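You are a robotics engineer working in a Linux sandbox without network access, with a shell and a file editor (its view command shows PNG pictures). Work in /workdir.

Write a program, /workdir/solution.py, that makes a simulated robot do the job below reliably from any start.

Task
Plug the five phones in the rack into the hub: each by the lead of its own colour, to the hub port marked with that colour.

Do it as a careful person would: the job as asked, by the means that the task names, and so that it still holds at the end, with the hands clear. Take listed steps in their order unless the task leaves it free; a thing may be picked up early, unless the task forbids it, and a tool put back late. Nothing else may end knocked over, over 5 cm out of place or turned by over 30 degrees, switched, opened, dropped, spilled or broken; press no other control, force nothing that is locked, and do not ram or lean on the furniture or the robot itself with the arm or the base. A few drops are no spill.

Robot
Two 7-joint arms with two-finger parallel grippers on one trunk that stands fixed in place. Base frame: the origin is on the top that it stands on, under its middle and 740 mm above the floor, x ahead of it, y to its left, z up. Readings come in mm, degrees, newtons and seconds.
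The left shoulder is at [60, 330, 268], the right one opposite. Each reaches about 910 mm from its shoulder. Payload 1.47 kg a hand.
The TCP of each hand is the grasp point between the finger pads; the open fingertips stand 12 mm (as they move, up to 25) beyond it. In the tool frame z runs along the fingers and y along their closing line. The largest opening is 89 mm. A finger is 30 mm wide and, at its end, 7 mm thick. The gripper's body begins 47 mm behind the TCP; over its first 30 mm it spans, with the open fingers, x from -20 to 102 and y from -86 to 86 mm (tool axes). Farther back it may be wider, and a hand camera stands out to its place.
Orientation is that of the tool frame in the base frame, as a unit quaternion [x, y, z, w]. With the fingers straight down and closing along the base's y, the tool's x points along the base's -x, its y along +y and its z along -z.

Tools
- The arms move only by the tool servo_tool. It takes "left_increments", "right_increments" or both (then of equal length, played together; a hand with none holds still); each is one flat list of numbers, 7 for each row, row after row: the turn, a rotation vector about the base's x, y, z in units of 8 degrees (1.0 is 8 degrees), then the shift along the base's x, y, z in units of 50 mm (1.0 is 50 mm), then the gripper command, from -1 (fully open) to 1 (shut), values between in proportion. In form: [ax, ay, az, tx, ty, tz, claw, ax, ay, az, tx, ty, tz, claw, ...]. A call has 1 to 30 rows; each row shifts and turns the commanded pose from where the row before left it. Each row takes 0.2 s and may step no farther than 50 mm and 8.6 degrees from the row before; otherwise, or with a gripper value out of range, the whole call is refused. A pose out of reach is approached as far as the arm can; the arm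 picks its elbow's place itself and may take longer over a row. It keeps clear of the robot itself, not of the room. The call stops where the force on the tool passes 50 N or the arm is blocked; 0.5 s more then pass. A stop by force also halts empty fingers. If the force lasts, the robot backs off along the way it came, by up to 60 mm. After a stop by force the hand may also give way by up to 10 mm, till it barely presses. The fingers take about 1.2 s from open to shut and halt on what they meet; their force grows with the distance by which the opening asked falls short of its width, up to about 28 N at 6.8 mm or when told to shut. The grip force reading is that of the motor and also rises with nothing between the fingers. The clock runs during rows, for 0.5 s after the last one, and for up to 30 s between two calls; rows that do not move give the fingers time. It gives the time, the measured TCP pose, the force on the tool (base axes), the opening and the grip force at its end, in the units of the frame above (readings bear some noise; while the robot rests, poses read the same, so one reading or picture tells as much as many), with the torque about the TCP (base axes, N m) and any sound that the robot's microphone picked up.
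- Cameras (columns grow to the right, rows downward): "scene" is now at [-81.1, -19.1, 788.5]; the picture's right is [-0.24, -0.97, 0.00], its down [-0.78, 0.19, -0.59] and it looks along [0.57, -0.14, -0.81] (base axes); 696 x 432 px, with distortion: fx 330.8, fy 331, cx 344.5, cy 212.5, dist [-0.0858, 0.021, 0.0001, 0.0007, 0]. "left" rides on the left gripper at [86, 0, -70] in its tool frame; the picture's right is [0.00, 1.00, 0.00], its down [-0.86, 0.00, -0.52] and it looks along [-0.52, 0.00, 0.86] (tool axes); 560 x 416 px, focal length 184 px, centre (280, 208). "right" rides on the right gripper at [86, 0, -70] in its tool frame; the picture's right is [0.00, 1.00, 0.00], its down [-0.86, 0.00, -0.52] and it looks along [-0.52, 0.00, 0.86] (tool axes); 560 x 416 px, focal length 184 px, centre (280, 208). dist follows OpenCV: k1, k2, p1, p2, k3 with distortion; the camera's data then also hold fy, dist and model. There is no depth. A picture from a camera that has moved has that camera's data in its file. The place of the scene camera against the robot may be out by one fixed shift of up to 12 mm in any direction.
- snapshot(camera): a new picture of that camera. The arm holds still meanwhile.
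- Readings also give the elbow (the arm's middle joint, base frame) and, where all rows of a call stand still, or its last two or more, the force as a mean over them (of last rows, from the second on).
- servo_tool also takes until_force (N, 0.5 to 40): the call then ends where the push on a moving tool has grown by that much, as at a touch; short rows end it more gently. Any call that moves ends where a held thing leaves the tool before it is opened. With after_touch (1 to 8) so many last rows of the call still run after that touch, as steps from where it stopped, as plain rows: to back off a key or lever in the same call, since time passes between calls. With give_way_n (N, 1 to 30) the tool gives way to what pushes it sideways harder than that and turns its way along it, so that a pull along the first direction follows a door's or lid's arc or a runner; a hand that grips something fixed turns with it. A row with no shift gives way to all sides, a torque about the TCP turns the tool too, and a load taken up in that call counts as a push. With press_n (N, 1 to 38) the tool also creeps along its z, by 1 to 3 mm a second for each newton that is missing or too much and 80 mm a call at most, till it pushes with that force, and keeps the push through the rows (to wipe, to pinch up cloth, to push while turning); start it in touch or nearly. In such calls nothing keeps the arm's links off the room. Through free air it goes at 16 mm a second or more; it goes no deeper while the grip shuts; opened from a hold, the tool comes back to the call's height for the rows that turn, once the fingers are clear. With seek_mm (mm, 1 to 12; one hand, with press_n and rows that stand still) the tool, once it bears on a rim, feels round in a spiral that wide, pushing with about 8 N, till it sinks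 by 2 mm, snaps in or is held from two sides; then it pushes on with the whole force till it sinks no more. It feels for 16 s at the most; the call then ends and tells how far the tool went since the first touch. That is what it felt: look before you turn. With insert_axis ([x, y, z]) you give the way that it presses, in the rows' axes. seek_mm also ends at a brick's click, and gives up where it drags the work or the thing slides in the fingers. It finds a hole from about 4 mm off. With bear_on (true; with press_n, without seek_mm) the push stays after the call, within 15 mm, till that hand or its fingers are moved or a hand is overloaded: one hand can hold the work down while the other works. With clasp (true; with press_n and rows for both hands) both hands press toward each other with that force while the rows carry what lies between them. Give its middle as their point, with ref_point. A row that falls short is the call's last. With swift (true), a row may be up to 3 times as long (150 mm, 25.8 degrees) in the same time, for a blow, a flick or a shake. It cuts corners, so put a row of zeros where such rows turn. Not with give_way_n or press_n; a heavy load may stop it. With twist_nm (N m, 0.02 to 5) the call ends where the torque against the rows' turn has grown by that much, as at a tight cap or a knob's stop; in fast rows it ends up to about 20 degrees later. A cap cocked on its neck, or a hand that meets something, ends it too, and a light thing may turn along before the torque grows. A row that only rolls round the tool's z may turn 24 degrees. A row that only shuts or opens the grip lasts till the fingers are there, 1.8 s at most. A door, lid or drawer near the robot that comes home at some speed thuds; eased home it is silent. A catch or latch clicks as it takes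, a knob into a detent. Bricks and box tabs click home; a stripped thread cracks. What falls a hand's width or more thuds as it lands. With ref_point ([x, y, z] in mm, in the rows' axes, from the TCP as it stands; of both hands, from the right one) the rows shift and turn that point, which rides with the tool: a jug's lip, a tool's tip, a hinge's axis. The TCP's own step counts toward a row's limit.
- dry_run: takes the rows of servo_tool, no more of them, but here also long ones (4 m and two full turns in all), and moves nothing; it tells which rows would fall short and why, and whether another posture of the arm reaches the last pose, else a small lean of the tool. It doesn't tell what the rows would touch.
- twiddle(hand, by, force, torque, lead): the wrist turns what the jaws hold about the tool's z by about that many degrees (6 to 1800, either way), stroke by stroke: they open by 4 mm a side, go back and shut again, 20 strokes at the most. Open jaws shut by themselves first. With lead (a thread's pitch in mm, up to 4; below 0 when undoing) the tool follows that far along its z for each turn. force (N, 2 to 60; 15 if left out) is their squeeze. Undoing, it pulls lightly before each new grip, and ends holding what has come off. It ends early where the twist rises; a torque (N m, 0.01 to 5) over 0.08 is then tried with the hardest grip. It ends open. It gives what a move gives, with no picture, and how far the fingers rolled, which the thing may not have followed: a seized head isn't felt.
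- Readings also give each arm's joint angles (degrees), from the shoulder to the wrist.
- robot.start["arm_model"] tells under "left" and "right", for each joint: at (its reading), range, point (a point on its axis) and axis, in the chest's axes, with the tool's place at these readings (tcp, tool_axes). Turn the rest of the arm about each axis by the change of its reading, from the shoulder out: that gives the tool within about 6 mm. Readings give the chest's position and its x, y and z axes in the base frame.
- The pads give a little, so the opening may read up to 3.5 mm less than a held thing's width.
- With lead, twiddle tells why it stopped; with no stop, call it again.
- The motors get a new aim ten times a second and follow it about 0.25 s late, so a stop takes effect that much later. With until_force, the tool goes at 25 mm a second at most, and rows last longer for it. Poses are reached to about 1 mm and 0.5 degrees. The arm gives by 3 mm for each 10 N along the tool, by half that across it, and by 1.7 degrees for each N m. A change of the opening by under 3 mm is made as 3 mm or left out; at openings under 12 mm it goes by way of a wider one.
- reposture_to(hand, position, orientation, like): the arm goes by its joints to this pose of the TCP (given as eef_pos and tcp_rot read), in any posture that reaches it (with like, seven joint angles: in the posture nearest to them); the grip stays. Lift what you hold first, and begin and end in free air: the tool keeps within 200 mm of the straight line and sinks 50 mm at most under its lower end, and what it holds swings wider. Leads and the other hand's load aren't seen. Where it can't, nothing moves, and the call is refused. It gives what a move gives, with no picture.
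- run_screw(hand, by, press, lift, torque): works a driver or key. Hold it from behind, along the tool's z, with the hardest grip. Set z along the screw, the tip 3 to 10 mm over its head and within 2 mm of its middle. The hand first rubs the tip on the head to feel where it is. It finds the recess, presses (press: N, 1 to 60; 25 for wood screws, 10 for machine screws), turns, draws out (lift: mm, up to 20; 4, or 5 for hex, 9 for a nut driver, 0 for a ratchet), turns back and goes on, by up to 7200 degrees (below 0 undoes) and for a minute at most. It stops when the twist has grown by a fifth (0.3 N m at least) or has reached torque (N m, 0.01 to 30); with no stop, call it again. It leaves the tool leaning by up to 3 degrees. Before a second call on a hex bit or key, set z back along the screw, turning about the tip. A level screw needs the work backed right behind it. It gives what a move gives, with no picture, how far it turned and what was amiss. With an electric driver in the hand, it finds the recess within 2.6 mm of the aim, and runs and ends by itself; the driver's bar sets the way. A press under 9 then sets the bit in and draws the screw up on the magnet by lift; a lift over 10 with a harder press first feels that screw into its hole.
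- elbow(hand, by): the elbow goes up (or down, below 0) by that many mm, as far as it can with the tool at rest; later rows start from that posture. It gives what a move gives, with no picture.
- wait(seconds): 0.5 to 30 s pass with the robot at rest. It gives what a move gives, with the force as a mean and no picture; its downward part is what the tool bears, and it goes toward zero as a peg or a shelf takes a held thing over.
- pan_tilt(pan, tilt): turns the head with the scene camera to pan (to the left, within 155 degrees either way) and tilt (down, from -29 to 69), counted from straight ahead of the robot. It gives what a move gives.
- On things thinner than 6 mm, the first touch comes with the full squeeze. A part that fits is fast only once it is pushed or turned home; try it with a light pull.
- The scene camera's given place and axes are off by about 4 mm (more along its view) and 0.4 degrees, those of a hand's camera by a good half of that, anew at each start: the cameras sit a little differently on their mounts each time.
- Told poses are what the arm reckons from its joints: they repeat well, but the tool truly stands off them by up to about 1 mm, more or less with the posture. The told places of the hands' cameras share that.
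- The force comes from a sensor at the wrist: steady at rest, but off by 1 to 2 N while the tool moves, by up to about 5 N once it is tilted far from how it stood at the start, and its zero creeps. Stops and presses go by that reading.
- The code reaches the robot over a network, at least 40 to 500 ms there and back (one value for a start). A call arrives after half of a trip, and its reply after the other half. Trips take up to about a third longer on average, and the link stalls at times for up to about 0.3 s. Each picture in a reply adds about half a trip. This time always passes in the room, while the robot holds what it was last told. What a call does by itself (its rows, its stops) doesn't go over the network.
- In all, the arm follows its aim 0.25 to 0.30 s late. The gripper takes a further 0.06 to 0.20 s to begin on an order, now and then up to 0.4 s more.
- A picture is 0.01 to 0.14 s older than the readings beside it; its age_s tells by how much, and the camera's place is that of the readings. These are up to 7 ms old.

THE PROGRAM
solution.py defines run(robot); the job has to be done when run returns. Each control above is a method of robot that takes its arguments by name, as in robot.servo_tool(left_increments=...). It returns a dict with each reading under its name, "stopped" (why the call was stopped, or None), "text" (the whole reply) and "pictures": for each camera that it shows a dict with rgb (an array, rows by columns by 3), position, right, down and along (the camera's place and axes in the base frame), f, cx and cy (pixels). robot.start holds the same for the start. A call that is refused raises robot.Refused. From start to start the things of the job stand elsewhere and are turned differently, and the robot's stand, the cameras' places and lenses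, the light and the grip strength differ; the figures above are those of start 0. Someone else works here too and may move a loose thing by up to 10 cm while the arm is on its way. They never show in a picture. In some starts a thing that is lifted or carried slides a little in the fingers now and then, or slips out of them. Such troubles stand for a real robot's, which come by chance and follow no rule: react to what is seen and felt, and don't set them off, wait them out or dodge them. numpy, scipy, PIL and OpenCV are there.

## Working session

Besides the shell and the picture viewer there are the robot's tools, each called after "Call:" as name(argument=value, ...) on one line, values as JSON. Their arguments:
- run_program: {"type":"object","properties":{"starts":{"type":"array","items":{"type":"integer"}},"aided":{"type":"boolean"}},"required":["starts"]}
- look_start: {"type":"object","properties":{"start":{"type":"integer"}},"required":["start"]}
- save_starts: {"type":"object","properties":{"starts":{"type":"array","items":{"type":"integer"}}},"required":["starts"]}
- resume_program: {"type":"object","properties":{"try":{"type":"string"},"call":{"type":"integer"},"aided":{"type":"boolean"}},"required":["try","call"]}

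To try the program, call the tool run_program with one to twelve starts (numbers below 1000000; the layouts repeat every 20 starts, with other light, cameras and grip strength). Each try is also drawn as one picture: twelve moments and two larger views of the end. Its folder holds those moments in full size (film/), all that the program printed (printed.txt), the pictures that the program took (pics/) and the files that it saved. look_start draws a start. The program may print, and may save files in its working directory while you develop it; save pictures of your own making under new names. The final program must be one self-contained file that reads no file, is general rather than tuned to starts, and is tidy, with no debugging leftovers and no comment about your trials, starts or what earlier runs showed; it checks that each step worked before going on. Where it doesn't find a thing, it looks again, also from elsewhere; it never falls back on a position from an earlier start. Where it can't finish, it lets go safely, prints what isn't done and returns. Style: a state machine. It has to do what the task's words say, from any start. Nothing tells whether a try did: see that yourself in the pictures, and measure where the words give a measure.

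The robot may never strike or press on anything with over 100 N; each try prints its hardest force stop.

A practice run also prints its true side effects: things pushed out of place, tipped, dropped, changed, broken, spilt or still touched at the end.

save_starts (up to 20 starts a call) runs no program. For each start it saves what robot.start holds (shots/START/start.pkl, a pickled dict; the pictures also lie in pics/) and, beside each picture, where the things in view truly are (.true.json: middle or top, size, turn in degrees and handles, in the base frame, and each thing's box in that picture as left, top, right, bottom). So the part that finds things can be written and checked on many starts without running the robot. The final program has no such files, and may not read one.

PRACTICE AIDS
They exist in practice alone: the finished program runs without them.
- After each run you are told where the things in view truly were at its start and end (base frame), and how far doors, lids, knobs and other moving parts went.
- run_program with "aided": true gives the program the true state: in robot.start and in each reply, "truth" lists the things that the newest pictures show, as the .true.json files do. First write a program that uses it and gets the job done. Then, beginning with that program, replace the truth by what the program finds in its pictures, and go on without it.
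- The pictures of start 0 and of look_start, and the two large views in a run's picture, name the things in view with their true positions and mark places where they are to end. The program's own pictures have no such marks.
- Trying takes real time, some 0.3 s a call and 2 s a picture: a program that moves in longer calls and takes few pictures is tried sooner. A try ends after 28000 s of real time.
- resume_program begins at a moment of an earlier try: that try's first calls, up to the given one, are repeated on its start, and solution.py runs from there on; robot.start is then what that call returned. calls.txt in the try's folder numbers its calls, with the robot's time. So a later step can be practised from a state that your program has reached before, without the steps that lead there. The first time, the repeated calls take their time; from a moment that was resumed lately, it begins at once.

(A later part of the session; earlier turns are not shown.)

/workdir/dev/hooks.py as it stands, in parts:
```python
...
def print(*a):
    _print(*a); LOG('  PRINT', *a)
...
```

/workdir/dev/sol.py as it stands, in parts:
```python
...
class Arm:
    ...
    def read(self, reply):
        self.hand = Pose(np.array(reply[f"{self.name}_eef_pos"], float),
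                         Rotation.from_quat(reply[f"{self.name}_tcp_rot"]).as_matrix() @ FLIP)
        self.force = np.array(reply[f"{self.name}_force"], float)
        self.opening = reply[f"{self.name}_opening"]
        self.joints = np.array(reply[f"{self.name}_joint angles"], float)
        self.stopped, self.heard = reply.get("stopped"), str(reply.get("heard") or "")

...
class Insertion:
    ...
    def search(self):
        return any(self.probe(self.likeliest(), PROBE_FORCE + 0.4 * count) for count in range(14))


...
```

```bash
cd /workdir; cat dev/src/70_task.py
```

```text
# ------------------------------------------------------------- state machine

LOOP_ROOM, TAUT_LENGTH, GRIP_MARGIN = 195.0, 225.0, 4.0
HANGING_HEIGHT, SPARE_LANE = 385.0, -135.0
SIDE_APPROACH = ((14, -45, 35), (14, -45, -15), (14, 0, -15), (14, 0, 0))
MOST_SETBACKS = 10


class State(Enum):
    SURVEY = auto()
    CHOOSE = auto()
    RESURVEY = auto()
    FIND = auto()
    INSPECT = auto()
    GRIP = auto()
    CARRY = auto()
    AIM = auto()
    PUSH = auto()
    PUSH_ON = auto()
    RELEASE = auto()
    PUT_DOWN = auto()
    RECOVER = auto()
    REVIEW = auto()
    DONE = auto()


@dataclass(eq=False)
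class Job:
    """One plug to be seated. side: 1 if its lead loops out to the left, -1 to the right."""
    colour: str
    kind: Kind
    side: float
    near: np.ndarray
    partner: "Job" = None
    seated: bool = False
    setbacks: int = 0

    @property
    def tethered(self):
        return self.partner.seated

    @property
    def loose_kinds(self):
        return [self.kind] if self.tethered else [FLAT_PLUG, SMALL_PLUG]

    def __str__(self):
        return f"the {self.colour} lead to {'the hub' if self.kind is FLAT_PLUG else 'its phone'}"


@dataclass
class Hold:
    """The plug in the fingers: its pose in hand axes, the opening, and how unsure its height is."""
    pose: Pose
    opening: float
    doubt: float
    fit_to_plug_in: bool


class Task:
    def __init__(self, robot):
        self.robot = robot
        self.left, self.right = Arm(robot, "left"), Arm(robot, "right")
        self.arm = self.left
        self.rack = self.job = None
        self.jobs, self.lead_places = [], []
        self.plug = self.other_end = self.hold = self.insertion = None
        self.surveys = self.reviews = 0
        self.rack_is_sure = False

    def run(self):
        state = State.SURVEY
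        while state is not State.DONE:
            try:
                state = getattr(self, state.name.lower())()
            except (Setback, self.robot.Refused) as trouble:
                print(f"Setback in {state.name}: {trouble}")
                state = State.CHOOSE if state is State.RECOVER else State.RECOVER
        self.finish()

    # places

    def home_of(self, job):
        """The pose of the job's plug when it is seated."""
        middle = self.rack.socket(job.colour, job.kind) + (job.kind.length / 2, 0, 0)
        return self.rack.pose.carrying(Pose(middle, np.eye(3)))

    def root_of(self, job):
        """The spot on the table under the cable's root when the job's plug is seated."""
        return self.home_of(job).to_world((job.kind.length / 2, 0, 0)) * FLAT

    def held_nose(self):
        return self.hold.pose.to_world(self.job.kind.nose)

    def hand_target(self):
        """The TCP, yaw and pitch with which the held plug's tip is level at its socket's mouth."""
        mouth = self.rack.pose.carrying(Pose(self.rack.socket(self.job.colour, self.job.kind), np.eye(3)))
        hand = mouth.carrying(Pose(self.held_nose(), self.hold.pose.rot).inverse())
        return hand.pos, hand.yaw, hand.pitch

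    def landing(self, job):
        """Where, and along which heading, the job's plug lies best while the lead's other plug is seated.

        That is clear of the finished loops, off the mat, and no farther out than the leads lay.
        """
        root = self.root_of(job.partner)
        places = np.array(self.lead_places or [root + (1000, 1000, 0)])
        outline = cv2.convexHull(places[:, :2].astype(np.float32))

        def cost(yaw):
            spot = root + TAUT_LENGTH * heading(yaw)
            on_mat = cv2.pointPolygonTest(outline, (float(spot[0]), float(spot[1])), True) + 75
            past_edge = spot[0] - places[:, 0].max() - 35
            room = self.rack.pose.to_local(spot)[0] - LOOP_ROOM - 25 * (job.setbacks % 3)
            return abs(room) + 3 * max(on_mat, 0) + 4 * max(past_edge, 0) + 4 * max(-room - 15, 0) * (job.setbacks == 0)

        yaw = min(self.rack.pose.yaw + job.side * np.arange(20, 80, 2), key=cost)
        return root + TAUT_LENGTH * heading(yaw), yaw

    # looking

    def use(self, arm):
        if arm is not self.arm:
            self.arm.park()
            self.arm = arm
        return arm

    def overlook(self, spot, height):
        """A picture of the table around a spot, by the nearer hand."""
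        arm = self.use(self.left if spot[1] > 120 else self.right)
        arm.fly(spot * FLAT + (0.4 * (height - 280), 0.0, height), 0.0)
        arm.unwind()
        return arm.look()

    def sweep(self, near):
        """Spots that cover the table, beginning with the given one."""
        spots = [np.array([x, y, 0.0]) for x in (280.0, 560.0) for y in (-420.0, -140.0, 140.0, 420.0)]
        return [near] + sorted(spots, key=lambda spot: np.linalg.norm(spot - near))

    def masked(self, picture, colour):
        return picture.gripper() | self.rack.coloured_parts(picture, colour)

    def follow_rack(self, picture, hidden=None):
        """Checks the rack against a picture and follows it if it has moved; tells whether it was made out."""
        pose = fit_rack([picture], self.rack, hidden=hidden)
        if pose is None and (rough := spot_rack([picture])) is not None:
            pose = fit_rack([picture], replace(self.rack, pose=rough), hidden=hidden)
        if pose is not None and self.rack.differs_from(pose, picture.camera.pos):
            self.rack.pose, self.rack_is_sure = pose, False
        return pose is not None

    def circle_hub(self, arm, rough):
        """Pictures of the hub's marks from four poses, and the rack's rough pose in the first."""
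        pictures = []
        for turn, height, back in ((0, 260, 20), (-100, 190, 20), (0, 160, -60), (75, 170, 20)):
            yaw = rough.yaw + turn * arm.side
            arm.fly(rough.to_world((MARK_MIDDLE, 0, height)) - back * heading(yaw), yaw)
            pictures.append(arm.look())
            if len(pictures) == 1 and (rough := spot_rack(pictures)) is None:
                raise Setback("the rack is not where it was seen")
        return pictures, rough

    def calibrate(self, arm, rough):
        """Fixes both the rack and the place of the hand's camera by the hub's marks."""
        pictures, rough = self.circle_hub(arm, rough)
        rack = read_rack(pictures, rough)
        pose = rack and fit_rack(pictures, rack, calibrate=True)
        if pose is None:
            raise Setback("the hub's marks were not made out")
        arm.lens = pictures[0].hand.relative(pictures[0].camera)
        return replace(rack, pose=pose)

    def lead_ends(self, picture, colour, middle):
        """The places of both plugs of a lead that lies stretched out, or nothing."""
        plugs = spot_plugs([picture], colour, [SMALL_PLUG], [self.masked(picture, colour)], middle)
        places = [fits[0].pose.pos for fits in plugs if self.rack.distance(fits[0].pose.pos) > 20]
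        return next((pair for pair in combinations(places, 2) if 240 < np.linalg.norm(pair[0] - pair[1]) < 310), ())

    def list_jobs(self):
        """Maps the leads and orders the work from the rack's middle outward, so that loose ends land clear."""
        middle, picture = self.rack.point(80, -RACK_HALF_WIDTH - 130), Picture(self.robot.start["pictures"]["scene"])
        for height in (360.0, 330.0):
            glimpsed = [place for colour in HUES for place in self.lead_ends(picture, colour, middle)]
            middle = np.mean(glimpsed, axis=0) if glimpsed else middle
            picture = self.overlook(middle, height)
            ends = {colour: self.lead_ends(picture, colour, middle) for colour in HUES}
            if all(ends.values()):
                break
        for colour, b in sorted(self.rack.phones.items(), key=lambda item: (item[1] < 0, abs(item[1]))):
            self.lead_places += ends[colour]
            offset = b - self.rack.ports[colour]
            side = 1.0 if (offset if abs(offset) > 30 else b) > 0 else -1.0
            flat = Job(colour, FLAT_PLUG, side, np.mean(ends[colour] or [middle], axis=0))
            flat.partner = Job(colour, SMALL_PLUG, side, flat.near, flat)
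            self.jobs += [flat, flat.partner]

    def plugs_around(self, spot):
        """The loose plugs of the job's lead in two views of a spot, the likeliest to be the job's own first."""
        job = self.job
        pictures = [self.overlook(spot, 230.0 if job.tethered else 330.0)]
        self.arm.fly(self.arm.pos + (0.0, -70.0 * self.arm.side, -20.0), 0.0)
        pictures.append(self.arm.look())
        hidden = [self.masked(picture, job.colour) for picture in pictures]
        plugs = spot_plugs(pictures, job.colour, job.loose_kinds, hidden, spot, np.arange(5.0, 115.0, 8.0))
        if job.tethered:
            plugs = [fits for fits in plugs if np.linalg.norm(fits[0].pose.pos - self.home_of(job.partner).pos) > 50]
        plugs.sort(key=lambda fits: fits[0].misfit + 0.1 * (self.rack.distance(fits[0].pose.pos) == 0))
        plugs = plugs[:len(job.loose_kinds)]
        plugs.sort(key=lambda fits: sum(fit.misfit * (1 if fit.kind is job.kind else -1) for fit in fits))
        return [fits[0] for fits in plugs]

    def arm_for(self, plug):
        """The arm that reaches the plug and, if it can, the socket too."""
        job = self.job
        socket = self.home_of(job).to_world((35, 0, FINGERTIP))
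        arms = [self.left, self.right] if job.tethered and job.side > 0 else [self.right, self.left]
        return max(arms, key=lambda arm: (arm.reaches(plug.pose.to_world((8, 0, 20))), arm.reaches(socket)))

    def measure(self, plug):
        """Fits a plug to three close views; the hand ends just above the grip."""
        job, arm = self.job, self.use(self.arm_for(plug))
        if job.tethered:
            usual = self.rack.pose.yaw - 100 * job.side
            yaw = usual + wrap(plug.pose.yaw - usual)
        else:
            yaw = arm.easiest_yaw(plug.pose.pos, plug.pose.yaw)
        pictures, hidden = [], []
        for view, offset in enumerate(((-45, 50, 85), (-45, -50, 85), (6, 0, 45))):
            if view == 2:
                yaw += wrap(plug.pose.yaw - yaw)
            goal = arm.within_reach(plug.pose.pos + turned(yaw) @ offset)
            if self.rack.distance(goal) < 25:
                goal[2] = max(goal[2], CLEAR_HEIGHT if self.rack.pose.to_local(goal)[0] < 100 else 115.0)
            if view == 0:
                arm.fly(goal, yaw)
            else:
                arm.go((goal * FLAT + max(goal[2], arm.pos[2]) * UP, yaw), step=25)
                arm.lower((goal, yaw))
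            pictures.append(arm.look())
            hidden.append(self.masked(pictures[-1], job.colour))
            spread = (10, 10, 10, 30, 30, 30) if view else (10, 10, 3, 30, 10, 10)
            plug = min((fit_plug(pictures, job.colour, kind, plug.pose, spread, hidden) for kind in job.loose_kinds),
                       key=lambda fit: fit.misfit)
            if plug.misfit > 0.25:
                raise Setback(f"the {job.colour} plug is not where it was seen")
        return plug

    def shows_seated(self, job, picture):
        home = self.home_of(job)
        hidden = [picture.gripper() | self.rack.coloured_parts(picture, job.colour, 0)]
        seen = fit_plug([picture], job.colour, job.kind, home, (5, 2, 0, 0, 0, 0), hidden)
        out, aside, _ = np.abs(home.to_local(seen.pose.pos))
        return seen.misfit < 0.3 and out < 4.0 and aside < 5.5

    def confirm_seat(self, job):
        """Looks at the job's socket from above, and from either side if the plug does not show in it."""
        for aside in (0.0, 50.0, -50.0):
            self.arm.fly(self.home_of(job).to_world((-62, aside, 0)) * FLAT + CLEAR_HEIGHT * UP, self.rack.pose.yaw)
            picture = self.arm.look()
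            self.follow_rack(picture)
            if self.shows_seated(job, picture):
                return True
        job.seated, job.near = False, self.home_of(job).to_world((60, 0, 0))
        return False

    # handling

    def check_hold(self):
        if self.arm.opening < self.hold.opening - 2.5:
            raise Setback("the plug slipped in the fingers")

    def lift_lead(self, **guard):
        """Peels the whole lead off the table until it hangs from the hand."""
        arm, yaw, start = self.arm, self.arm.yaw, self.arm.pos * FLAT
        run = self.other_end.pose.pos * FLAT - start if self.other_end else 150 * heading(yaw)
        straight, self.other_end = bearing(start - arm.shoulder), None
        easier = straight + np.clip(yaw - straight, -135, 135)
        arm.swing((start + 0.1 * run + max(110, arm.pos[2]) * UP, easier), (start + 0.4 * run + 220 * UP, easier),
                  (start + 0.6 * run + HANGING_HEIGHT * UP, easier, 15), step=25, **guard)
        self.check_hold()

    def lay_lead(self, end, yaw, last):
        """Sets the hanging plug down far out along a heading, then draws the lead back to lie behind the hand."""
        arm, out = self.arm, heading(yaw)
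        arm.swing((end + 130 * out + HANGING_HEIGHT * UP, yaw, 20), step=30)
        arm.swing((end + 165 * out + 320 * UP, yaw, 30), step=15)
        arm.pause(1.5)
        self.check_hold()
        arm.swing((end + 165 * out + 262 * UP, yaw, 30), (end + 115 * out + 235 * UP, yaw, 20),
                  (end + 55 * out + 195 * UP, (2 * yaw + last[1]) / 3, 8), last, step=15, turn=5)

    def let_go(self):
        """Opens the hand, after setting down what it holds, and lifts it clear."""
        arm, holding = self.arm, self.hold and self.arm.opening > 1.5
        self.hold = None
        if holding:
            arm.shift(min(-3 - arm.lowest(), 0) * UP, step=4, until_force=4)
        arm.grip(PICK_OPENING)
        arm.rise(CLEAR_HEIGHT)

    # states

    def survey(self):
        """Finds the rack, calibrates both hand cameras on its marks and lists the jobs."""
        self.surveys += 1
        first = [Picture(data) for data in self.robot.start["pictures"].values()]
        rough = spot_rack(first) if self.surveys == 1 else None
        spots = iter(self.sweep(np.array([380.0, 0.0, 0.0])))
        while rough is None:
            if (spot := next(spots, None)) is None:
                raise Setback("the rack is not in sight")
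            rough = spot_rack([self.overlook(spot, 320.0)])
        for arm in (self.left, self.right):
            self.rack = self.calibrate(self.use(arm), rough)
            rough = self.rack.pose
        self.rack_is_sure = True
        self.list_jobs()
        return State.CHOOSE

    def choose(self):
        if not self.jobs:
            return State.SURVEY if self.surveys < 4 else State.DONE
        self.job = next((job for job in self.jobs if not job.seated and job.setbacks < MOST_SETBACKS
                         and (job.kind is FLAT_PLUG or job.tethered)), None)
        if self.job is None:
            return State.REVIEW
        return State.FIND if self.rack_is_sure else State.RESURVEY

    def resurvey(self):
        """Measures the rack anew after a setback, or when a picture has shown it elsewhere."""
        pictures, rough = self.circle_hub(self.use(self.right), self.rack.pose)
        pose = fit_rack(pictures, replace(self.rack, pose=rough))
        if pose is None:
            raise Setback("the hub's marks were not made out")
        self.rack.pose, self.rack_is_sure = pose, True
        return State.FIND

    def find(self):
        """Looks over the table for the job's plug, or else for its lead's other end."""
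        for spot in self.sweep(self.job.near):
            plugs = self.plugs_around(spot)
            if 0 < len(plugs) < len(self.job.loose_kinds):
                plugs = max(plugs, self.plugs_around(plugs[0].pose.to_world((120, 0, 0))), key=len)
            if plugs:
                self.plug, self.other_end = (*plugs, None)[:2]
                self.job.near = np.mean([plug.pose.pos for plug in plugs], axis=0)
                return State.INSPECT
        raise Setback(f"the {self.job.colour} lead is not in sight")

    def inspect(self):
        """Measures the plug to be gripped. A lead that keeps giving trouble is taken by its other end."""
        if self.other_end and self.job.setbacks % 3 == 2:
            self.plug, self.other_end = self.measure(self.other_end), self.plug
            return State.GRIP
        self.plug = self.measure(self.plug)
        if self.other_end and self.plug.kind is not self.job.kind:
            self.plug, self.other_end = self.measure(self.other_end), self.plug
        return State.GRIP

    def grip(self):
        """Leans the hand as the plug leans, feels down to what it lies on and shuts the fingers on its body."""
        job, arm, plug, kind = self.job, self.arm, self.plug.pose, self.plug.kind
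        yaw, pitch, roll = angles_of(plug.rot)
        yaw = arm.yaw + wrap(yaw - arm.yaw)
        possible = min(abs(roll), kind.greatest_roll(plug.pos[2] + 0.7))
        roll = np.sign(roll) * np.clip(possible - 7, 0, 16) * (job.tethered and abs(roll) < 30 and job.setbacks % 2 == 0)
        attitude = (yaw, np.clip(pitch - 2, 0, 22), roll)
        if not arm.reaches(plug.pos + 40 * UP, *attitude):
            attitude = (yaw, 0.0, 0.0)
        axes, arm.claw = turned(*attitude), claw_for(PICK_OPENING - 0.4 * abs(attitude[2]))
        above = plug.pos + axes @ (FINGER_HALF_WIDTH + GRIP_MARGIN - kind.length / 2, 0, FINGERTIP + 11)
        arm.go((above * FLAT + arm.pos[2] * UP, *attitude), step=10)
        arm.lower((above, *attitude))
        arm.settle(above, 0.7)
        arm.shift(-20 * axes[:, 2], step=2.5, until_force=3)
        floor = arm.lowest() if arm.stopped else -np.inf
        arm.shift(0.5 * UP)
        arm.grip(0)
        if arm.opening < 4.5:
            raise Setback("the fingers missed the plug")
        pose = Pose(arm.hand.to_local(plug.pos) * (1, 0, 1), turned(0, pitch - arm.hand.pitch))
        error = floor + kind.resting_tip_height(pitch, roll) - plug.to_world(kind.nose)[2]
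        resting = abs(error) < 2.5
        pose.pos[2] += error if resting else 0.0
        square = kind.fills(arm.opening) and abs(pose.pitch) < 15 and pose.pos[2] > 1 - FINGERTIP
        self.hold = Hold(pose, arm.opening, 0.9 if resting else 1.5, square and kind is job.kind)
        out, *aside = self.home_of(job).to_local(plug.pos)
        if out < kind.tip and np.linalg.norm(aside) < 4:
            return State.PUSH_ON
        arm.go((arm.pos + 20 * UP, yaw), step=10)
        self.check_hold()
        target, *attitude = self.hand_target()
        if self.hold.fit_to_plug_in and arm.reaches(target + 8 * self.rack.pose.rot[:, 0], *attitude):
            return State.CARRY
        job.setbacks += 1
        return State.PUT_DOWN

    def carry(self):
        """Brings the plug before its socket. A phone is come at from low beside it, which brushes cables away."""
        job, arm, axes = self.job, self.arm, self.rack.pose.rot
        target, yaw, pitch = self.hand_target()
        if job.tethered:
            way_in = SIDE_APPROACH if job.kind is SMALL_PLUG else [(25, 0, 55)]
            arm.swing((arm.pos * FLAT + max(target[2] + 25, arm.pos[2]) * UP, arm.yaw),
                      (target + axes @ (55, 40 * job.side, 35), yaw),
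                      *[(target + axes @ offset, yaw, pitch) for offset in way_in], step=12, turn=6)
        else:
            job.partner.near, direction = self.landing(job.partner)
            self.lift_lead()
            self.lay_lead(target * FLAT + axes @ (12, 0, 0), direction, (target + axes @ (25, 0, 55), yaw))
        self.check_hold()
        return State.AIM

    def aim(self):
        """Measures the socket once more from right in front of it."""
        job, arm, rack = self.job, self.arm, self.rack
        if job.kind is FLAT_PLUG:
            picture = arm.look()
            plug = picture.outline(arm.hand.carrying(self.hold.pose).to_world(box((-25, -9, -6), (40, 9, 6))), 2)
            if not self.follow_rack(picture, plug):
                raise Setback("the hub is not in sight")
        target, *attitude = self.hand_target()
        arm.swing((target + 20 * rack.pose.rot[:, 0], *attitude), step=10, turn=5)
        self.check_hold()
        aside, doubt = (0.0, 0.7) if job.kind is FLAT_PLUG else measure_socket(arm.look(), rack, job.colour)
        self.insertion = Insertion(arm, job.kind, self.held_nose(), rack.pose.rot, target + aside * rack.pose.rot[:, 1],
                                   attitude, (doubt, self.hold.doubt))
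        return State.PUSH

    def push(self):
        if not self.insertion.search():
            self.arm.shift(12 * self.rack.pose.rot[:, 0], step=6)
            raise Setback("the socket was not found by touch")
        return State.RELEASE

    def push_on(self):
        """Pushes home a plug that was found standing in its socket."""
        target, attitude = self.hand_target()[0], angles_of(self.arm.hand.rot)
        Insertion(self.arm, self.job.kind, self.held_nose(), self.rack.pose.rot, target, attitude, (1.0, 1.0)).press(18.0)
        self.job.setbacks += 1
        return State.RELEASE

    def release(self):
        """Lets go, lifts the hand clear and looks whether the plug stayed in."""
        job, arm = self.job, self.arm
        job.seated, self.hold = True, None
        arm.grip(job.kind.width + 12)
        arm.travel((arm.pos + 40 * UP, arm.yaw, arm.hand.pitch), step=20)
        arm.claw = claw_for(PICK_OPENING)
        if not self.confirm_seat(job):
            raise Setback("the plug did not stay in")
        return State.CHOOSE

    def put_down(self):
        """Lays the held plug on free table for a fresh grip; one on edge falls flat if set in line with its cable."""
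        job, arm, rack = self.job, self.arm, self.rack
        self.hold.fit_to_plug_in = False
        if job.tethered:
            job.near, _ = self.landing(job)
            ahead = self.root_of(job.partner) + TAUT_LENGTH * rack.pose.rot[:, 0]
            yaw, pitch = rack.pose.yaw - 172 * job.side, 0.0
            if job.kind.fills(arm.opening):
                yaw = rack.pose.yaw - (100 + 15 * (job.setbacks % 3)) * job.side
                pitch = np.clip(-self.hold.pose.pitch, -20, 20)
            arm.swing((arm.pos * FLAT + max(arm.pos[2], 110) * UP, arm.yaw), (ahead + 110 * UP, yaw),
                      (job.near + 95 * UP, yaw, pitch), step=12, turn=6)
        else:
            end = rack.point(SPARE_LANE, 120 * arm.side - rack.pose.pos[1])
            yaw = rack.pose.yaw - 90 * arm.side
            self.lift_lead(until_force=4)
            job.near = end + 140 * heading(yaw)
            self.lay_lead(end + 15 * heading(yaw), yaw, (end + 90 * UP, yaw))
        self.let_go()
        return State.CHOOSE

    def recover(self):
        """Frees the hand after a setback, so that the job can begin afresh."""
        self.arm.pause(0.5)
        self.rack_is_sure = False
        if self.job:
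            self.job.setbacks += 1
        if self.hold:
            self.job.near = self.arm.pos * FLAT
        if self.hold and self.hold.fit_to_plug_in and self.arm.opening > 4.5:
            self.arm.shift(10 * self.arm.hand.rot[:, 0], step=6)
            return State.PUT_DOWN
        self.let_go()
        return State.CHOOSE

    def review(self):
        """Looks at every plug once more; any that is not seated is done again."""
        self.reviews += 1
        for b in (-130.0, 0.0, 130.0) if self.reviews < 4 else ():
            arm = self.use(self.left if b >= 0 else self.right)
            arm.fly(self.rack.point(40, b, 190), self.rack.pose.yaw)
            picture = arm.look()
            self.follow_rack(picture)
            for job in self.jobs:
                in_view = abs(self.rack.socket(job.colour, job.kind)[1] - b) < 65
                if job.seated and in_view and not self.shows_seated(job, picture) and not self.confirm_seat(job):
                    job.setbacks += 1
                    return State.CHOOSE
        return State.DONE

    def finish(self):
        with suppress(Setback, self.robot.Refused):
            self.arm.park()
        undone = [str(job) for job in self.jobs if not job.seated] if self.jobs else ["any lead, as the rack was not found"]
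        print("Not plugged in: " + "; ".join(undone) if undone else "All five phones are plugged into the hub.")


def run(robot):
    Task(robot).run()
```

```bash
cd /workdir; ls runs/036_start137; cat dev/t45.py; cat dev/hooks.py; cat dev/faults.py
```

```text
calls.txt
film
film.png
log.txt
looks.pkl
pics
presses.pkl
printed.txt
solution.py
import pickle,glob,numpy as np,sys,re
np.set_printoptions(precision=2,suppress=True,linewidth=200)
def load(runs):
    rows=[]
    for f in sorted(sum([glob.glob(f'/workdir/runs/{a}_*/presses.pkl') for a in runs],[])):
        seen=set()
        for p in pickle.load(open(f,'rb')):
            t=p['tr']
            if len(t)<3 or p['job'] in seen: continue
            deep=t[:,0].min()<-3.5
            if not deep: continue
            seen.add(p['job'])
            tip=10 if p['job'][1]=='flat' else 7
            j=len(t)-1
            if p['ok']:
                end=t[-1,0]; j=max([k for k in range(len(t)) if t[k,0]>end+1.6] or [0])
            s=t[:j+1]; c=s[s[:,3]>3]
            if not len(c): continue
            nx,_,nz=p['nose']; res=c[:,7]-(nz*c[:,3]-nx*c[:,5])/1000
            rows.append(dict(run=f.split('/')[-2],n=p['n'],job=p['job'],ok=p['ok'],pk=s[:,3].max(),fz=c[:,5].mean(),fb=c[:,4].mean(),res=res.mean(),z=c[:,2].mean(),b=c[:,1].mean(),nz=nz,pitch=c[:,10].mean(),yaw=c[:,11].mean(),mz=(c[:,8]-nx*c[:,4]/1000).mean(),mx=(c[:,6]+nz*c[:,4]/1000).mean()))
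    return rows
if __name__=='__main__':
  for runs in (['028','032'],['033']):
    R=load(runs); print(runs)
    for kind in('flat','small'):
        r=[x for x in R if x['job'][1]==kind]; pk=np.array([x['pk'] for x in r])
        print(kind,len(r),'pk',np.percentile(pk,[10,50,90,100]),'fail',sum(not x['ok'] for x in r),{c:round(np.mean([x['pk'] for x in r if x['job'][0]==c]),1) for c in('green','blue','purple','yellow','red')})
        for k in('fz','fb','res','z','b','nz','pitch','yaw','mz','mx'):
            v=np.array([x[k] for x in r]); print('   ',k,v.mean().round(3),v.std().round(3),'corr',np.corrcoef(v,pk)[0,1].round(2),'abs',np.corrcoef(abs(v-np.median(v)),pk)[0,1].round(2))


# ======================= dev hooks =======================
import time as _time, traceback as _tb, pickle as _pk, sys as _sys
np.set_printoptions(precision=1, suppress=True, linewidth=250)
class _Spy:
    def __init__(s, robot):
        s.r = robot; s.start = robot.start; s.Refused = robot.Refused; s.T = {t['name']: t for t in robot.start.get('truth', [])}; s.t = 0; s.n = 0; s.fresh = {}; s.last = None
    def __getattr__(s, k):
        f = getattr(s.r, k)
        def g(**kw):
            r = f(**kw); s.n += 1; s.t = r.get('t', s.t)
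            if k != 'snapshot': s.last = r
            if r.get('truth') and k == 'snapshot':
                s.fresh = {t['name']: t for t in r['truth']}; s.T.update(s.fresh)
            if r.get('stopped') and ('as was asked' not in r['stopped'] or kw.get('until_force') == 10): LOG('  STOP', r['stopped'][:200])
            if r.get('heard') and r['heard'] != 'snap': LOG('  HEARD', r['heard'])
            return r
        return g
_LOG = []; _S = None; _REC = []; _TR = []
def LOG(*a):
    _LOG.append(f'[{_S.n} {_S.t:.0f}s] ' + ' '.join(str(x) for x in a)); open('log.txt', 'a').write(_LOG[-1] + '\n')
def _true(colour, kind):
    t = _S.fresh.get(f'{colour} {kind.name} plug')
    if not t: return None
    R = turned(t['yaw'] - 90, 90 - t['tilt']); return Pose(np.array(t['centre']) + R[:, 0] * kind.tip / 2, R)
def _ps(p): return 'None' if p is None else f'{p.pos} {angles_of(p.rot).round().astype(int)}'
def _wrap(cls, name, after=None, before=None):
    f = getattr(cls, name)
    def g(self, *a, **k):
        if before: before(self, *a)
        r = f(self, *a, **k)
        if after: after(self, r, *a)
        return r
    setattr(cls, name, g)
def look_at_hold(s):
    if not _S.T: return
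    s.arm.look(); t = _true(s.job.colour, s.plug.kind); LOG('   inhand', _ps(s.hold.pose), 'true', _ps(t and s.arm.hand.relative(t)), s.arm.opening)
_wrap(Task, 'grip', lambda s, r: (LOG('   held', _ps(s.hold.pose), s.arm.opening, s.hold.fit_to_plug_in, s.hold.doubt), look_at_hold(s)))
_wrap(Task, 'aim', lambda s, r: look_at_hold(s))
for _st in State:
    if _st is not State.DONE and _st is not State.CHOOSE:
        _wrap(Task, _st.name.lower(), before=lambda s, _st=_st: LOG(_st.name, s.job.colour + ' ' + s.job.kind.name if s.job else '', s.arm.name[0], s.arm.pos, s.arm.joints.round().astype(int)))
def _seen(s, r):
    t = _true(s.job.colour, s.plug.kind); LOG('   plug', s.plug.kind.name, _ps(s.plug.pose), f'{s.plug.misfit:.2f}', 'true', _ps(t), 'other', s.other_end and _ps(s.other_end.pose))
_wrap(Task, 'find', _seen); _wrap(Task, 'inspect', _seen)
_wrap(Task, 'calibrate', lambda s, r, arm, rough: LOG('   rack', _ps(r.pose), f'{r.pose.yaw:.2f}', arm.lens.pos, _S.T.get('flashing hub', {}).get('centre')))
_wrap(Task, 'list_jobs', lambda s, r: LOG('   leads', len(s.lead_places), [j.colour for j in s.jobs[::2]]))
_wrap(Task, 'follow_rack', lambda s, r, *a: (not r or not s.rack_is_sure) and LOG('   rack MOVED?', r, s.rack.pose.pos[:2], f'{s.rack.pose.yaw:.2f}'))
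_wrap(Task, 'resurvey', lambda s, r: LOG('   rack resurveyed', s.rack.pose.pos[:2], f'{s.rack.pose.yaw:.2f}'))
_wrap(Task, 'landing', lambda s, r, j: LOG('   landing', s.rack.pose.to_local(r[0]), r[1]))
_fp = fit_plug
def fit_plug(*a, **k):
    global _LAST
    _LAST = _fp(*a, **k); return _LAST
_wrap(Task, 'shows_seated', lambda s, r, j, p: LOG('   seated?', j.colour, j.kind.name, r, s.home_of(j).to_local(_LAST.pose.pos), f'{_LAST.misfit:.2f}', 'true', _ps((t := _true(j.colour, j.kind)) and s.home_of(j).relative(t))))
_ms = measure_socket
def measure_socket(p, rack, c):
    r = _ms(p, rack, c); LOG('   socket', r); return r
_pr = Insertion.press
def _press(s, lim):
    tr = []; pl = s.place; arm = s.arm; f0 = arm.force; m0 = np.array(_S.last[arm.name + '_moment']); want = turned(*s.attitude); p0 = pl()
    def place():
        p = pl(); tr.append(np.r_[p, (arm.force - f0) @ s.axes, (np.array(_S.last[arm.name + '_moment']) - m0) @ s.axes, Rotation.from_matrix(arm.hand.rot @ want.T).as_rotvec(degrees=True) @ s.axes, arm.opening]); return p
    s.place = place
    try: r = None; r = _pr(s, lim); return r
    finally:
        del s.place; c = [x for x in tr if x[3] > 2.5] or tr
        if c: LOG('   probe', p0[1:], r, 'touch', c[0][:3], 'end', c[-1][:3], 'rest', (arm.force - f0) @ s.axes, 'F', ' '.join(f'{x[0]:.1f}:{x[3]:.0f}' for x in tr))
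        _TR.append(dict(n=_S.n, job=(_TASK.job.colour, _TASK.job.kind.name), ok=r, tr=np.array(tr), nose=want @ _TASK.hold.pose.to_world(s.kind.nose) @ s.axes))
        arm.probes = getattr(arm, 'probes', 0) + 1
Insertion.press = _press
_look = Arm.look
def _look2(s):
    p = _look(s); P = lambda q: (q.pos, q.rot)
    names = []; f = _sys._getframe(1)
    while f and len(names) < 6: names.append(f.f_code.co_name); f = f.f_back
    j = _TASK.job; h = _TASK.hold
    _REC.append(dict(n=_S.n, arm=s.name, hand=P(p.hand), camera=P(p.camera), opening=p.opening, truth=dict(_S.fresh), where=[x for x in names if x not in ('g', '<lambda>')],
                     job=j and (j.colour, j.kind.name), held=h and (_TASK.plug.kind.name, P(h.pose)), rack=_TASK.rack and (P(_TASK.rack.pose), _TASK.rack.ports, _TASK.rack.phones)))
    return p
Arm.look = _look2
class _Abort(Exception): pass
_SET = [0]; _MAXSET = 25
def _count(s):
    _SET[0] += 1
    if _SET[0] > _MAXSET: s.arm.look(); raise _Abort()
_wrap(Task, 'recover', before=_count)
_wrap(Task, 'put_down', before=_count)
_print = print
def print(*a):
    _print(*a); LOG('  PRINT', *a)
def run(robot):
    global _S, _TASK
    _S = _Spy(robot); task = _TASK = Task(_S); t0 = _time.time(); c0 = _time.process_time()
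    try: task.run()
    except _Abort: print('aborted')
    except Exception: print(_tb.format_exc())
    _pk.dump(_REC, open('looks.pkl', 'wb')); _pk.dump(_TR, open('presses.pkl', 'wb'))
    print('real', int(_time.time() - t0), 'cpu', int(_time.process_time() - c0), 'sim', int(_S.t), 'calls', _S.n, 'probes', getattr(task.left, 'probes', 0) + getattr(task.right, 'probes', 0))

# ======================= injected faults =======================
_MAXSET = 22
_F = dict(plan=None, drop=None)
def _plan():
    if _F['plan'] is None:
        rng = np.random.default_rng(int(abs(sum(_S.start['right_eef_pos'])) * 10 + np.asarray(_S.start['pictures']['scene']['rgb'], int).sum()) % 2**31); _F['rng'] = rng
        cols = list(rng.permutation(list(HUES))); kinds = list(rng.permutation(_KINDS))
        _F['plan'] = {}
        for c, k in zip(cols, kinds[:_NF]):
            what, end = k.split(':'); _F['plan'][(str(c), end if end != 'any' else str(rng.choice(['flat', 'small'])))] = what
        LOG('  PLAN', _F['plan'])
    return _F['plan']
def _fault(s, what):
    key = (s.job.colour, s.job.kind.name)
    if _plan().get(key) == what: del _F['plan'][key]; LOG('  FAULT', what, key); return True
_carry = Task.carry
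def _carry2(s):
    if _fault(s, 'drop'): _F['drop'] = int(_F['rng'].integers(2, 68 if s.job.kind is FLAT_PLUG else 38))
    if _fault(s, 'slide'):
        d = np.array([_F['rng'].uniform(-3, 3), 0, _F['rng'].choice([-1, 1]) * _F['rng'].uniform(2, 4)]); s.hold.pose.pos = s.hold.pose.pos + d; LOG('  FAULT by', d)
    try: return _carry(s)
    finally: _F['drop'] = None
Task.carry = _carry2
_play = Arm.play
def _play2(s, rows, **k):
    if _F['drop'] is None or _F['drop'] >= len(rows):
        if _F['drop'] is not None: _F['drop'] -= len(rows)
        return _play(s, rows, **k)
    n = _F['drop']; _F['drop'] = None
    _play(s, rows[:n], **k); LOG('  FAULT dropped at', s.pos, _TASK.rack.pose.to_local(s.pos)); s.grip(30); s.grip(0); s.stopped = 'the held thing left the tool'
Arm.play = _play2
_push = Task.push
def _push2(s):
    if _fault(s, 'miss'): raise Setback('injected miss')
    return _push(s)
Task.push = _push2
_confirm = Task.confirm_seat
def _confirm2(s, job):
    if s.job is job and _fault(s, 'doubt'):
        _confirm(s, job); job.seated, job.near = False, s.home_of(job).to_world((60, 0, 0)); return False
    return _confirm(s, job)
Task.confirm_seat = _confirm2
_KINDS = ['drop:flat', 'drop:small', 'miss:flat', 'miss:small', 'slide:any', 'doubt:any', 'drop:flat']; _NF = 3
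```

```bash
cd /workdir; cat > dev/t47.py <<'E'
import pickle,glob,re,numpy as np,sys
np.set_printoptions(precision=1,suppress=True,linewidth=220)
rows=[]
for d in sorted(glob.glob('runs/%s_*'%sys.argv[1])):
    L=open(d+'/log.txt').read().splitlines()
    for i,l in enumerate(L):
        if ' probe ' in l and 'True' in l:
            F=[tuple(map(float,x.split(':'))) for x in l.split(' F ')[1].split()]
            s=next(x for x in L[i:] if 'seated?' in x)
            m=re.search(r'seated\? (\w+) (\w+) (\w+) \[\s*(\S+)\s+(\S+)',s)
            rev=[re.search(r'seated\? (\w+) (\w+) (\w+) \[\s*(\S+)\s+(\S+)',x) for x in L[i:] if f'seated? {m[1]} {m[2]}' in x][-1]
            rows.append((d[-3:],m[1],m[2],float(m[4]),float(rev[4]),float(rev[5]),F))
for kind in('small','flat'):
    r=[x for x in rows if x[2]==kind]
    print(kind,'out',np.percentile([x[3] for x in r],[0,10,50,90,100]),'endF',np.percentile([x[6][-1][1] for x in r],[0,10,50,90,100]))
    for x in sorted(r,key=lambda x:-x[3])[:10]: print('  ',x[:6],' '.join(f'{a:.1f}:{b:.0f}' for a,b in x[6]))
    print('  last step moved most')
    for x in sorted(r,key=lambda x:x[6][-1][0]-x[6][-2][0])[:8]: print('  ',x[:6],' '.join(f'{a:.1f}:{b:.0f}' for a,b in x[6]))
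E
python dev/t47.py 036
```

```text
small out [-1.9 -1.3 -0.1  0.8  1.3] endF [13. 13. 15. 16. 17.]
   ('141', 'blue', 'small', 1.3, 0.8, -1.1) 0.5:1 -0.9:4 -1.6:7 -2.4:8 -3.2:11 -3.8:11 -6.0:11 -6.1:14
   ('141', 'purple', 'small', 1.1, -0.2, -0.2) 1.0:2 -0.3:5 -0.7:7 -1.8:11 -2.3:11 -2.7:12 -3.5:15 -6.5:13 -6.6:14
   ('135', 'purple', 'small', 1.0, -0.5, 0.3) 0.2:-1 -0.9:2 -1.8:4 -2.0:6 -3.0:8 -4.1:10 -5.8:10 -7.4:10 -7.5:14
   ('139', 'blue', 'small', 0.9, -0.4, -0.4) 0.9:1 -0.9:3 -1.6:6 -1.7:7 -3.7:8 -6.2:6 -6.6:9 -6.6:12 -6.8:15
   ('135', 'yellow', 'small', 0.8, -0.2, -0.1) 0.3:1 -0.9:3 -1.4:4 -1.7:7 -2.9:7 -3.5:10 -4.3:11 -6.8:9 -7.0:11 -7.2:14
   ('137', 'green', 'small', 0.8, -0.3, 2.2) 0.4:1 -1.0:3 -1.5:5 -1.5:8 -2.8:9 -3.3:9 -4.0:12 -6.1:10 -6.2:13
   ('139', 'purple', 'small', 0.8, -1.2, 0.2) 0.6:0 -1.2:1 -1.6:4 -2.5:5 -3.2:6 -5.1:7 -7.1:7 -7.4:10 -7.5:13 -7.5:15
   ('141', 'green', 'small', 0.8, 0.2, 0.4) 0.9:1 -0.3:2 -1.5:4 -2.0:6 -3.5:7 -3.9:8 -5.0:9 -6.2:9 -6.4:11 -6.8:13 -7.0:15
   ('138', 'green', 'small', 0.7, -1.1, 1.3) 0.4:2 -0.9:3 -1.5:5 -1.9:8 -2.8:9 -3.3:11 -3.8:13 -4.2:14 -7.0:14
   ('154', 'purple', 'small', 0.7, 0.7, -2.0) 0.5:2 -1.0:4 -1.5:6 -2.5:8 -3.6:9 -5.2:10 -6.3:11 -6.3:14
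  last step moved most
   ('138', 'green', 'small', 0.7, -1.1, 1.3) 0.4:2 -0.9:3 -1.5:5 -1.9:8 -2.8:9 -3.3:11 -3.8:13 -4.2:14 -7.0:14
   ('139', 'yellow', 'small', -0.3, 0.1, -0.8) 0.4:1 -0.4:3 -1.2:4 -2.0:6 -2.4:8 -2.8:9 -3.4:13 -4.0:13 -4.5:15 -7.0:13
   ('133', 'yellow', 'small', -0.3, -0.4, -0.8) 0.5:0 -0.9:2 -1.5:6 -2.0:7 -2.6:9 -3.1:11 -3.5:13 -4.1:15 -5.9:15 -7.8:15
   ('135', 'green', 'small', -0.1, -0.4, 0.5) 0.1:2 -0.8:5 -1.1:6 -1.7:8 -2.9:10 -3.7:11 -5.0:12 -5.0:13 -6.5:13
   ('141', 'yellow', 'small', -1.1, -1.7, -0.6) 0.1:1 -1.4:1 -2.3:4 -2.4:5 -3.0:7 -3.9:8 -4.4:10 -5.5:10 -7.4:10 -7.5:13 -8.3:15
   ('135', 'red', 'small', -1.0, -1.0, -0.4) 0.1:1 -0.9:2 -1.9:4 -2.4:6 -2.9:8 -4.1:9 -5.9:10 -7.1:10 -7.3:12 -8.1:15
   ('136', 'yellow', 'small', -0.1, -1.0, -0.5) 0.2:3 -0.5:5 -1.1:7 -2.0:8 -2.6:11 -3.6:13 -6.0:11 -6.6:13
   ('133', 'green', 'small', 0.2, -0.9, -0.0) 0.9:1 -0.1:3 -1.4:4 -1.7:7 -2.9:7 -3.9:10 -4.3:12 -6.7:9 -7.2:13
flat out [-1.2 -0.7 -0.2  0.5  2. ] endF [13.  13.  14.  15.1 17. ]
   ('142', 'green', 'flat', 2.0, -1.4, 1.4) 0.2:-0 -0.9:2 -1.6:4 -2.4:5 -2.7:7 -4.0:7 -4.4:9 -5.3:11 -5.7:12 -6.5:12 -8.9:11 -8.8:13
   ('137', 'green', 'flat', 1.4, 0.1, 0.9) 0.1:-0 -0.5:1 -1.5:3 -2.2:5 -2.6:6 -3.0:8 -3.8:9 -4.5:10 -4.9:13 -5.6:14 -6.4:15 -8.6:13 -8.7:15
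   ('154', 'green', 'flat', 1.2, -0.2, -0.7) -0.2:1 -1.5:2 -2.1:4 -3.4:6 -3.9:7 -5.6:7 -7.5:7 -8.9:8 -9.1:10 -9.2:13 -9.4:15
   ('138', 'green', 'flat', 0.6, -1.3, 0.5) -0.1:1 -0.9:2 -1.4:4 -2.1:6 -2.8:8 -4.1:7 -4.7:11 -5.9:11 -7.2:11 -9.0:12 -9.1:14
   ('141', 'green', 'flat', 0.6, -0.4, -0.2) -0.4:1 -1.0:3 -1.5:4 -2.0:5 -2.6:6 -4.2:8 -5.0:8 -5.4:10 -5.9:10 -8.3:10 -8.3:12 -9.4:12 -9.4:15
   ('138', 'blue', 'flat', 0.5, -0.7, -0.8) 0.0:-0 -1.8:2 -2.4:4 -3.4:6 -3.4:8 -5.2:8 -5.6:10 -6.4:12 -7.9:12 -9.7:12 -9.8:15
   ('141', 'blue', 'flat', 0.5, 0.2, -1.8) 0.6:0 -0.8:1 -1.8:3 -2.3:6 -3.0:7 -3.7:7 -4.3:9 -5.1:9 -5.7:12 -6.2:12 -7.8:13 -9.1:15
   ('136', 'green', 'flat', 0.4, -0.8, 0.1) 0.1:-0 -1.0:3 -1.6:4 -2.2:6 -3.5:8 -3.9:10 -4.7:10 -5.4:11 -5.9:14 -8.5:13 -9.8:12 -10.1:17
   ('133', 'green', 'flat', 0.3, -1.4, 0.1) 0.6:0 -0.8:2 -1.9:4 -2.3:5 -2.5:8 -3.7:8 -4.6:9 -5.1:10 -6.0:12 -7.4:12 -9.0:11 -9.5:14
   ('133', 'blue', 'flat', 0.3, -0.7, -1.5) -0.3:0 -1.4:2 -1.7:5 -2.1:7 -3.5:7 -4.4:8 -5.0:10 -5.5:11 -6.3:12 -8.0:13 -9.3:13
  last step moved most
   ('142', 'blue', 'flat', 0.3, -1.1, -1.3) 0.6:0 -1.2:1 -1.8:3 -2.9:5 -2.9:6 -4.0:8 -4.8:8 -5.3:9 -6.0:12 -6.6:13 -7.3:13 -9.4:14
   ('133', 'purple', 'flat', -0.3, -0.8, -0.4) -0.4:1 -0.9:2 -1.9:5 -2.4:5 -2.2:7 -4.3:9 -4.5:10 -5.1:12 -6.0:12 -7.1:13 -9.2:13
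   ('143', 'green', 'flat', 0.2, -0.8, 0.2) 0.4:0 -1.3:2 -1.6:4 -2.0:6 -2.6:8 -3.6:9 -4.5:9 -5.1:11 -5.7:13 -6.5:14 -8.7:13 -10.2:14
   ('133', 'blue', 'flat', 0.3, -0.7, -1.5) -0.3:0 -1.4:2 -1.7:5 -2.1:7 -3.5:7 -4.4:8 -5.0:10 -5.5:11 -6.3:12 -8.0:13 -9.3:13
   ('135', 'blue', 'flat', -0.0, -0.7, -0.9) 0.8:0 -1.1:1 -1.9:3 -2.5:5 -3.2:6 -3.3:9 -5.5:9 -6.0:11 -8.6:9 -9.1:10 -10.4:13
   ('141', 'blue', 'flat', 0.5, 0.2, -1.8) 0.6:0 -0.8:1 -1.8:3 -2.3:6 -3.0:7 -3.7:7 -4.3:9 -5.1:9 -5.7:12 -6.2:12 -7.8:13 -9.1:15
   ('140', 'purple', 'flat', -0.1, -1.7, -0.3) 0.7:0 -1.5:1 -2.0:2 -3.1:4 -3.5:7 -5.0:8 -5.7:8 -6.2:11 -6.7:12 -9.7:11 -9.8:12 -10.9:14
   ('132', 'yellow', 'flat', -0.2, -0.6, -0.8) 0.0:1 -0.5:3 -1.7:5 -2.1:7 -3.1:9 -3.6:10 -4.4:11 -4.9:13 -7.9:11 -8.9:13
```

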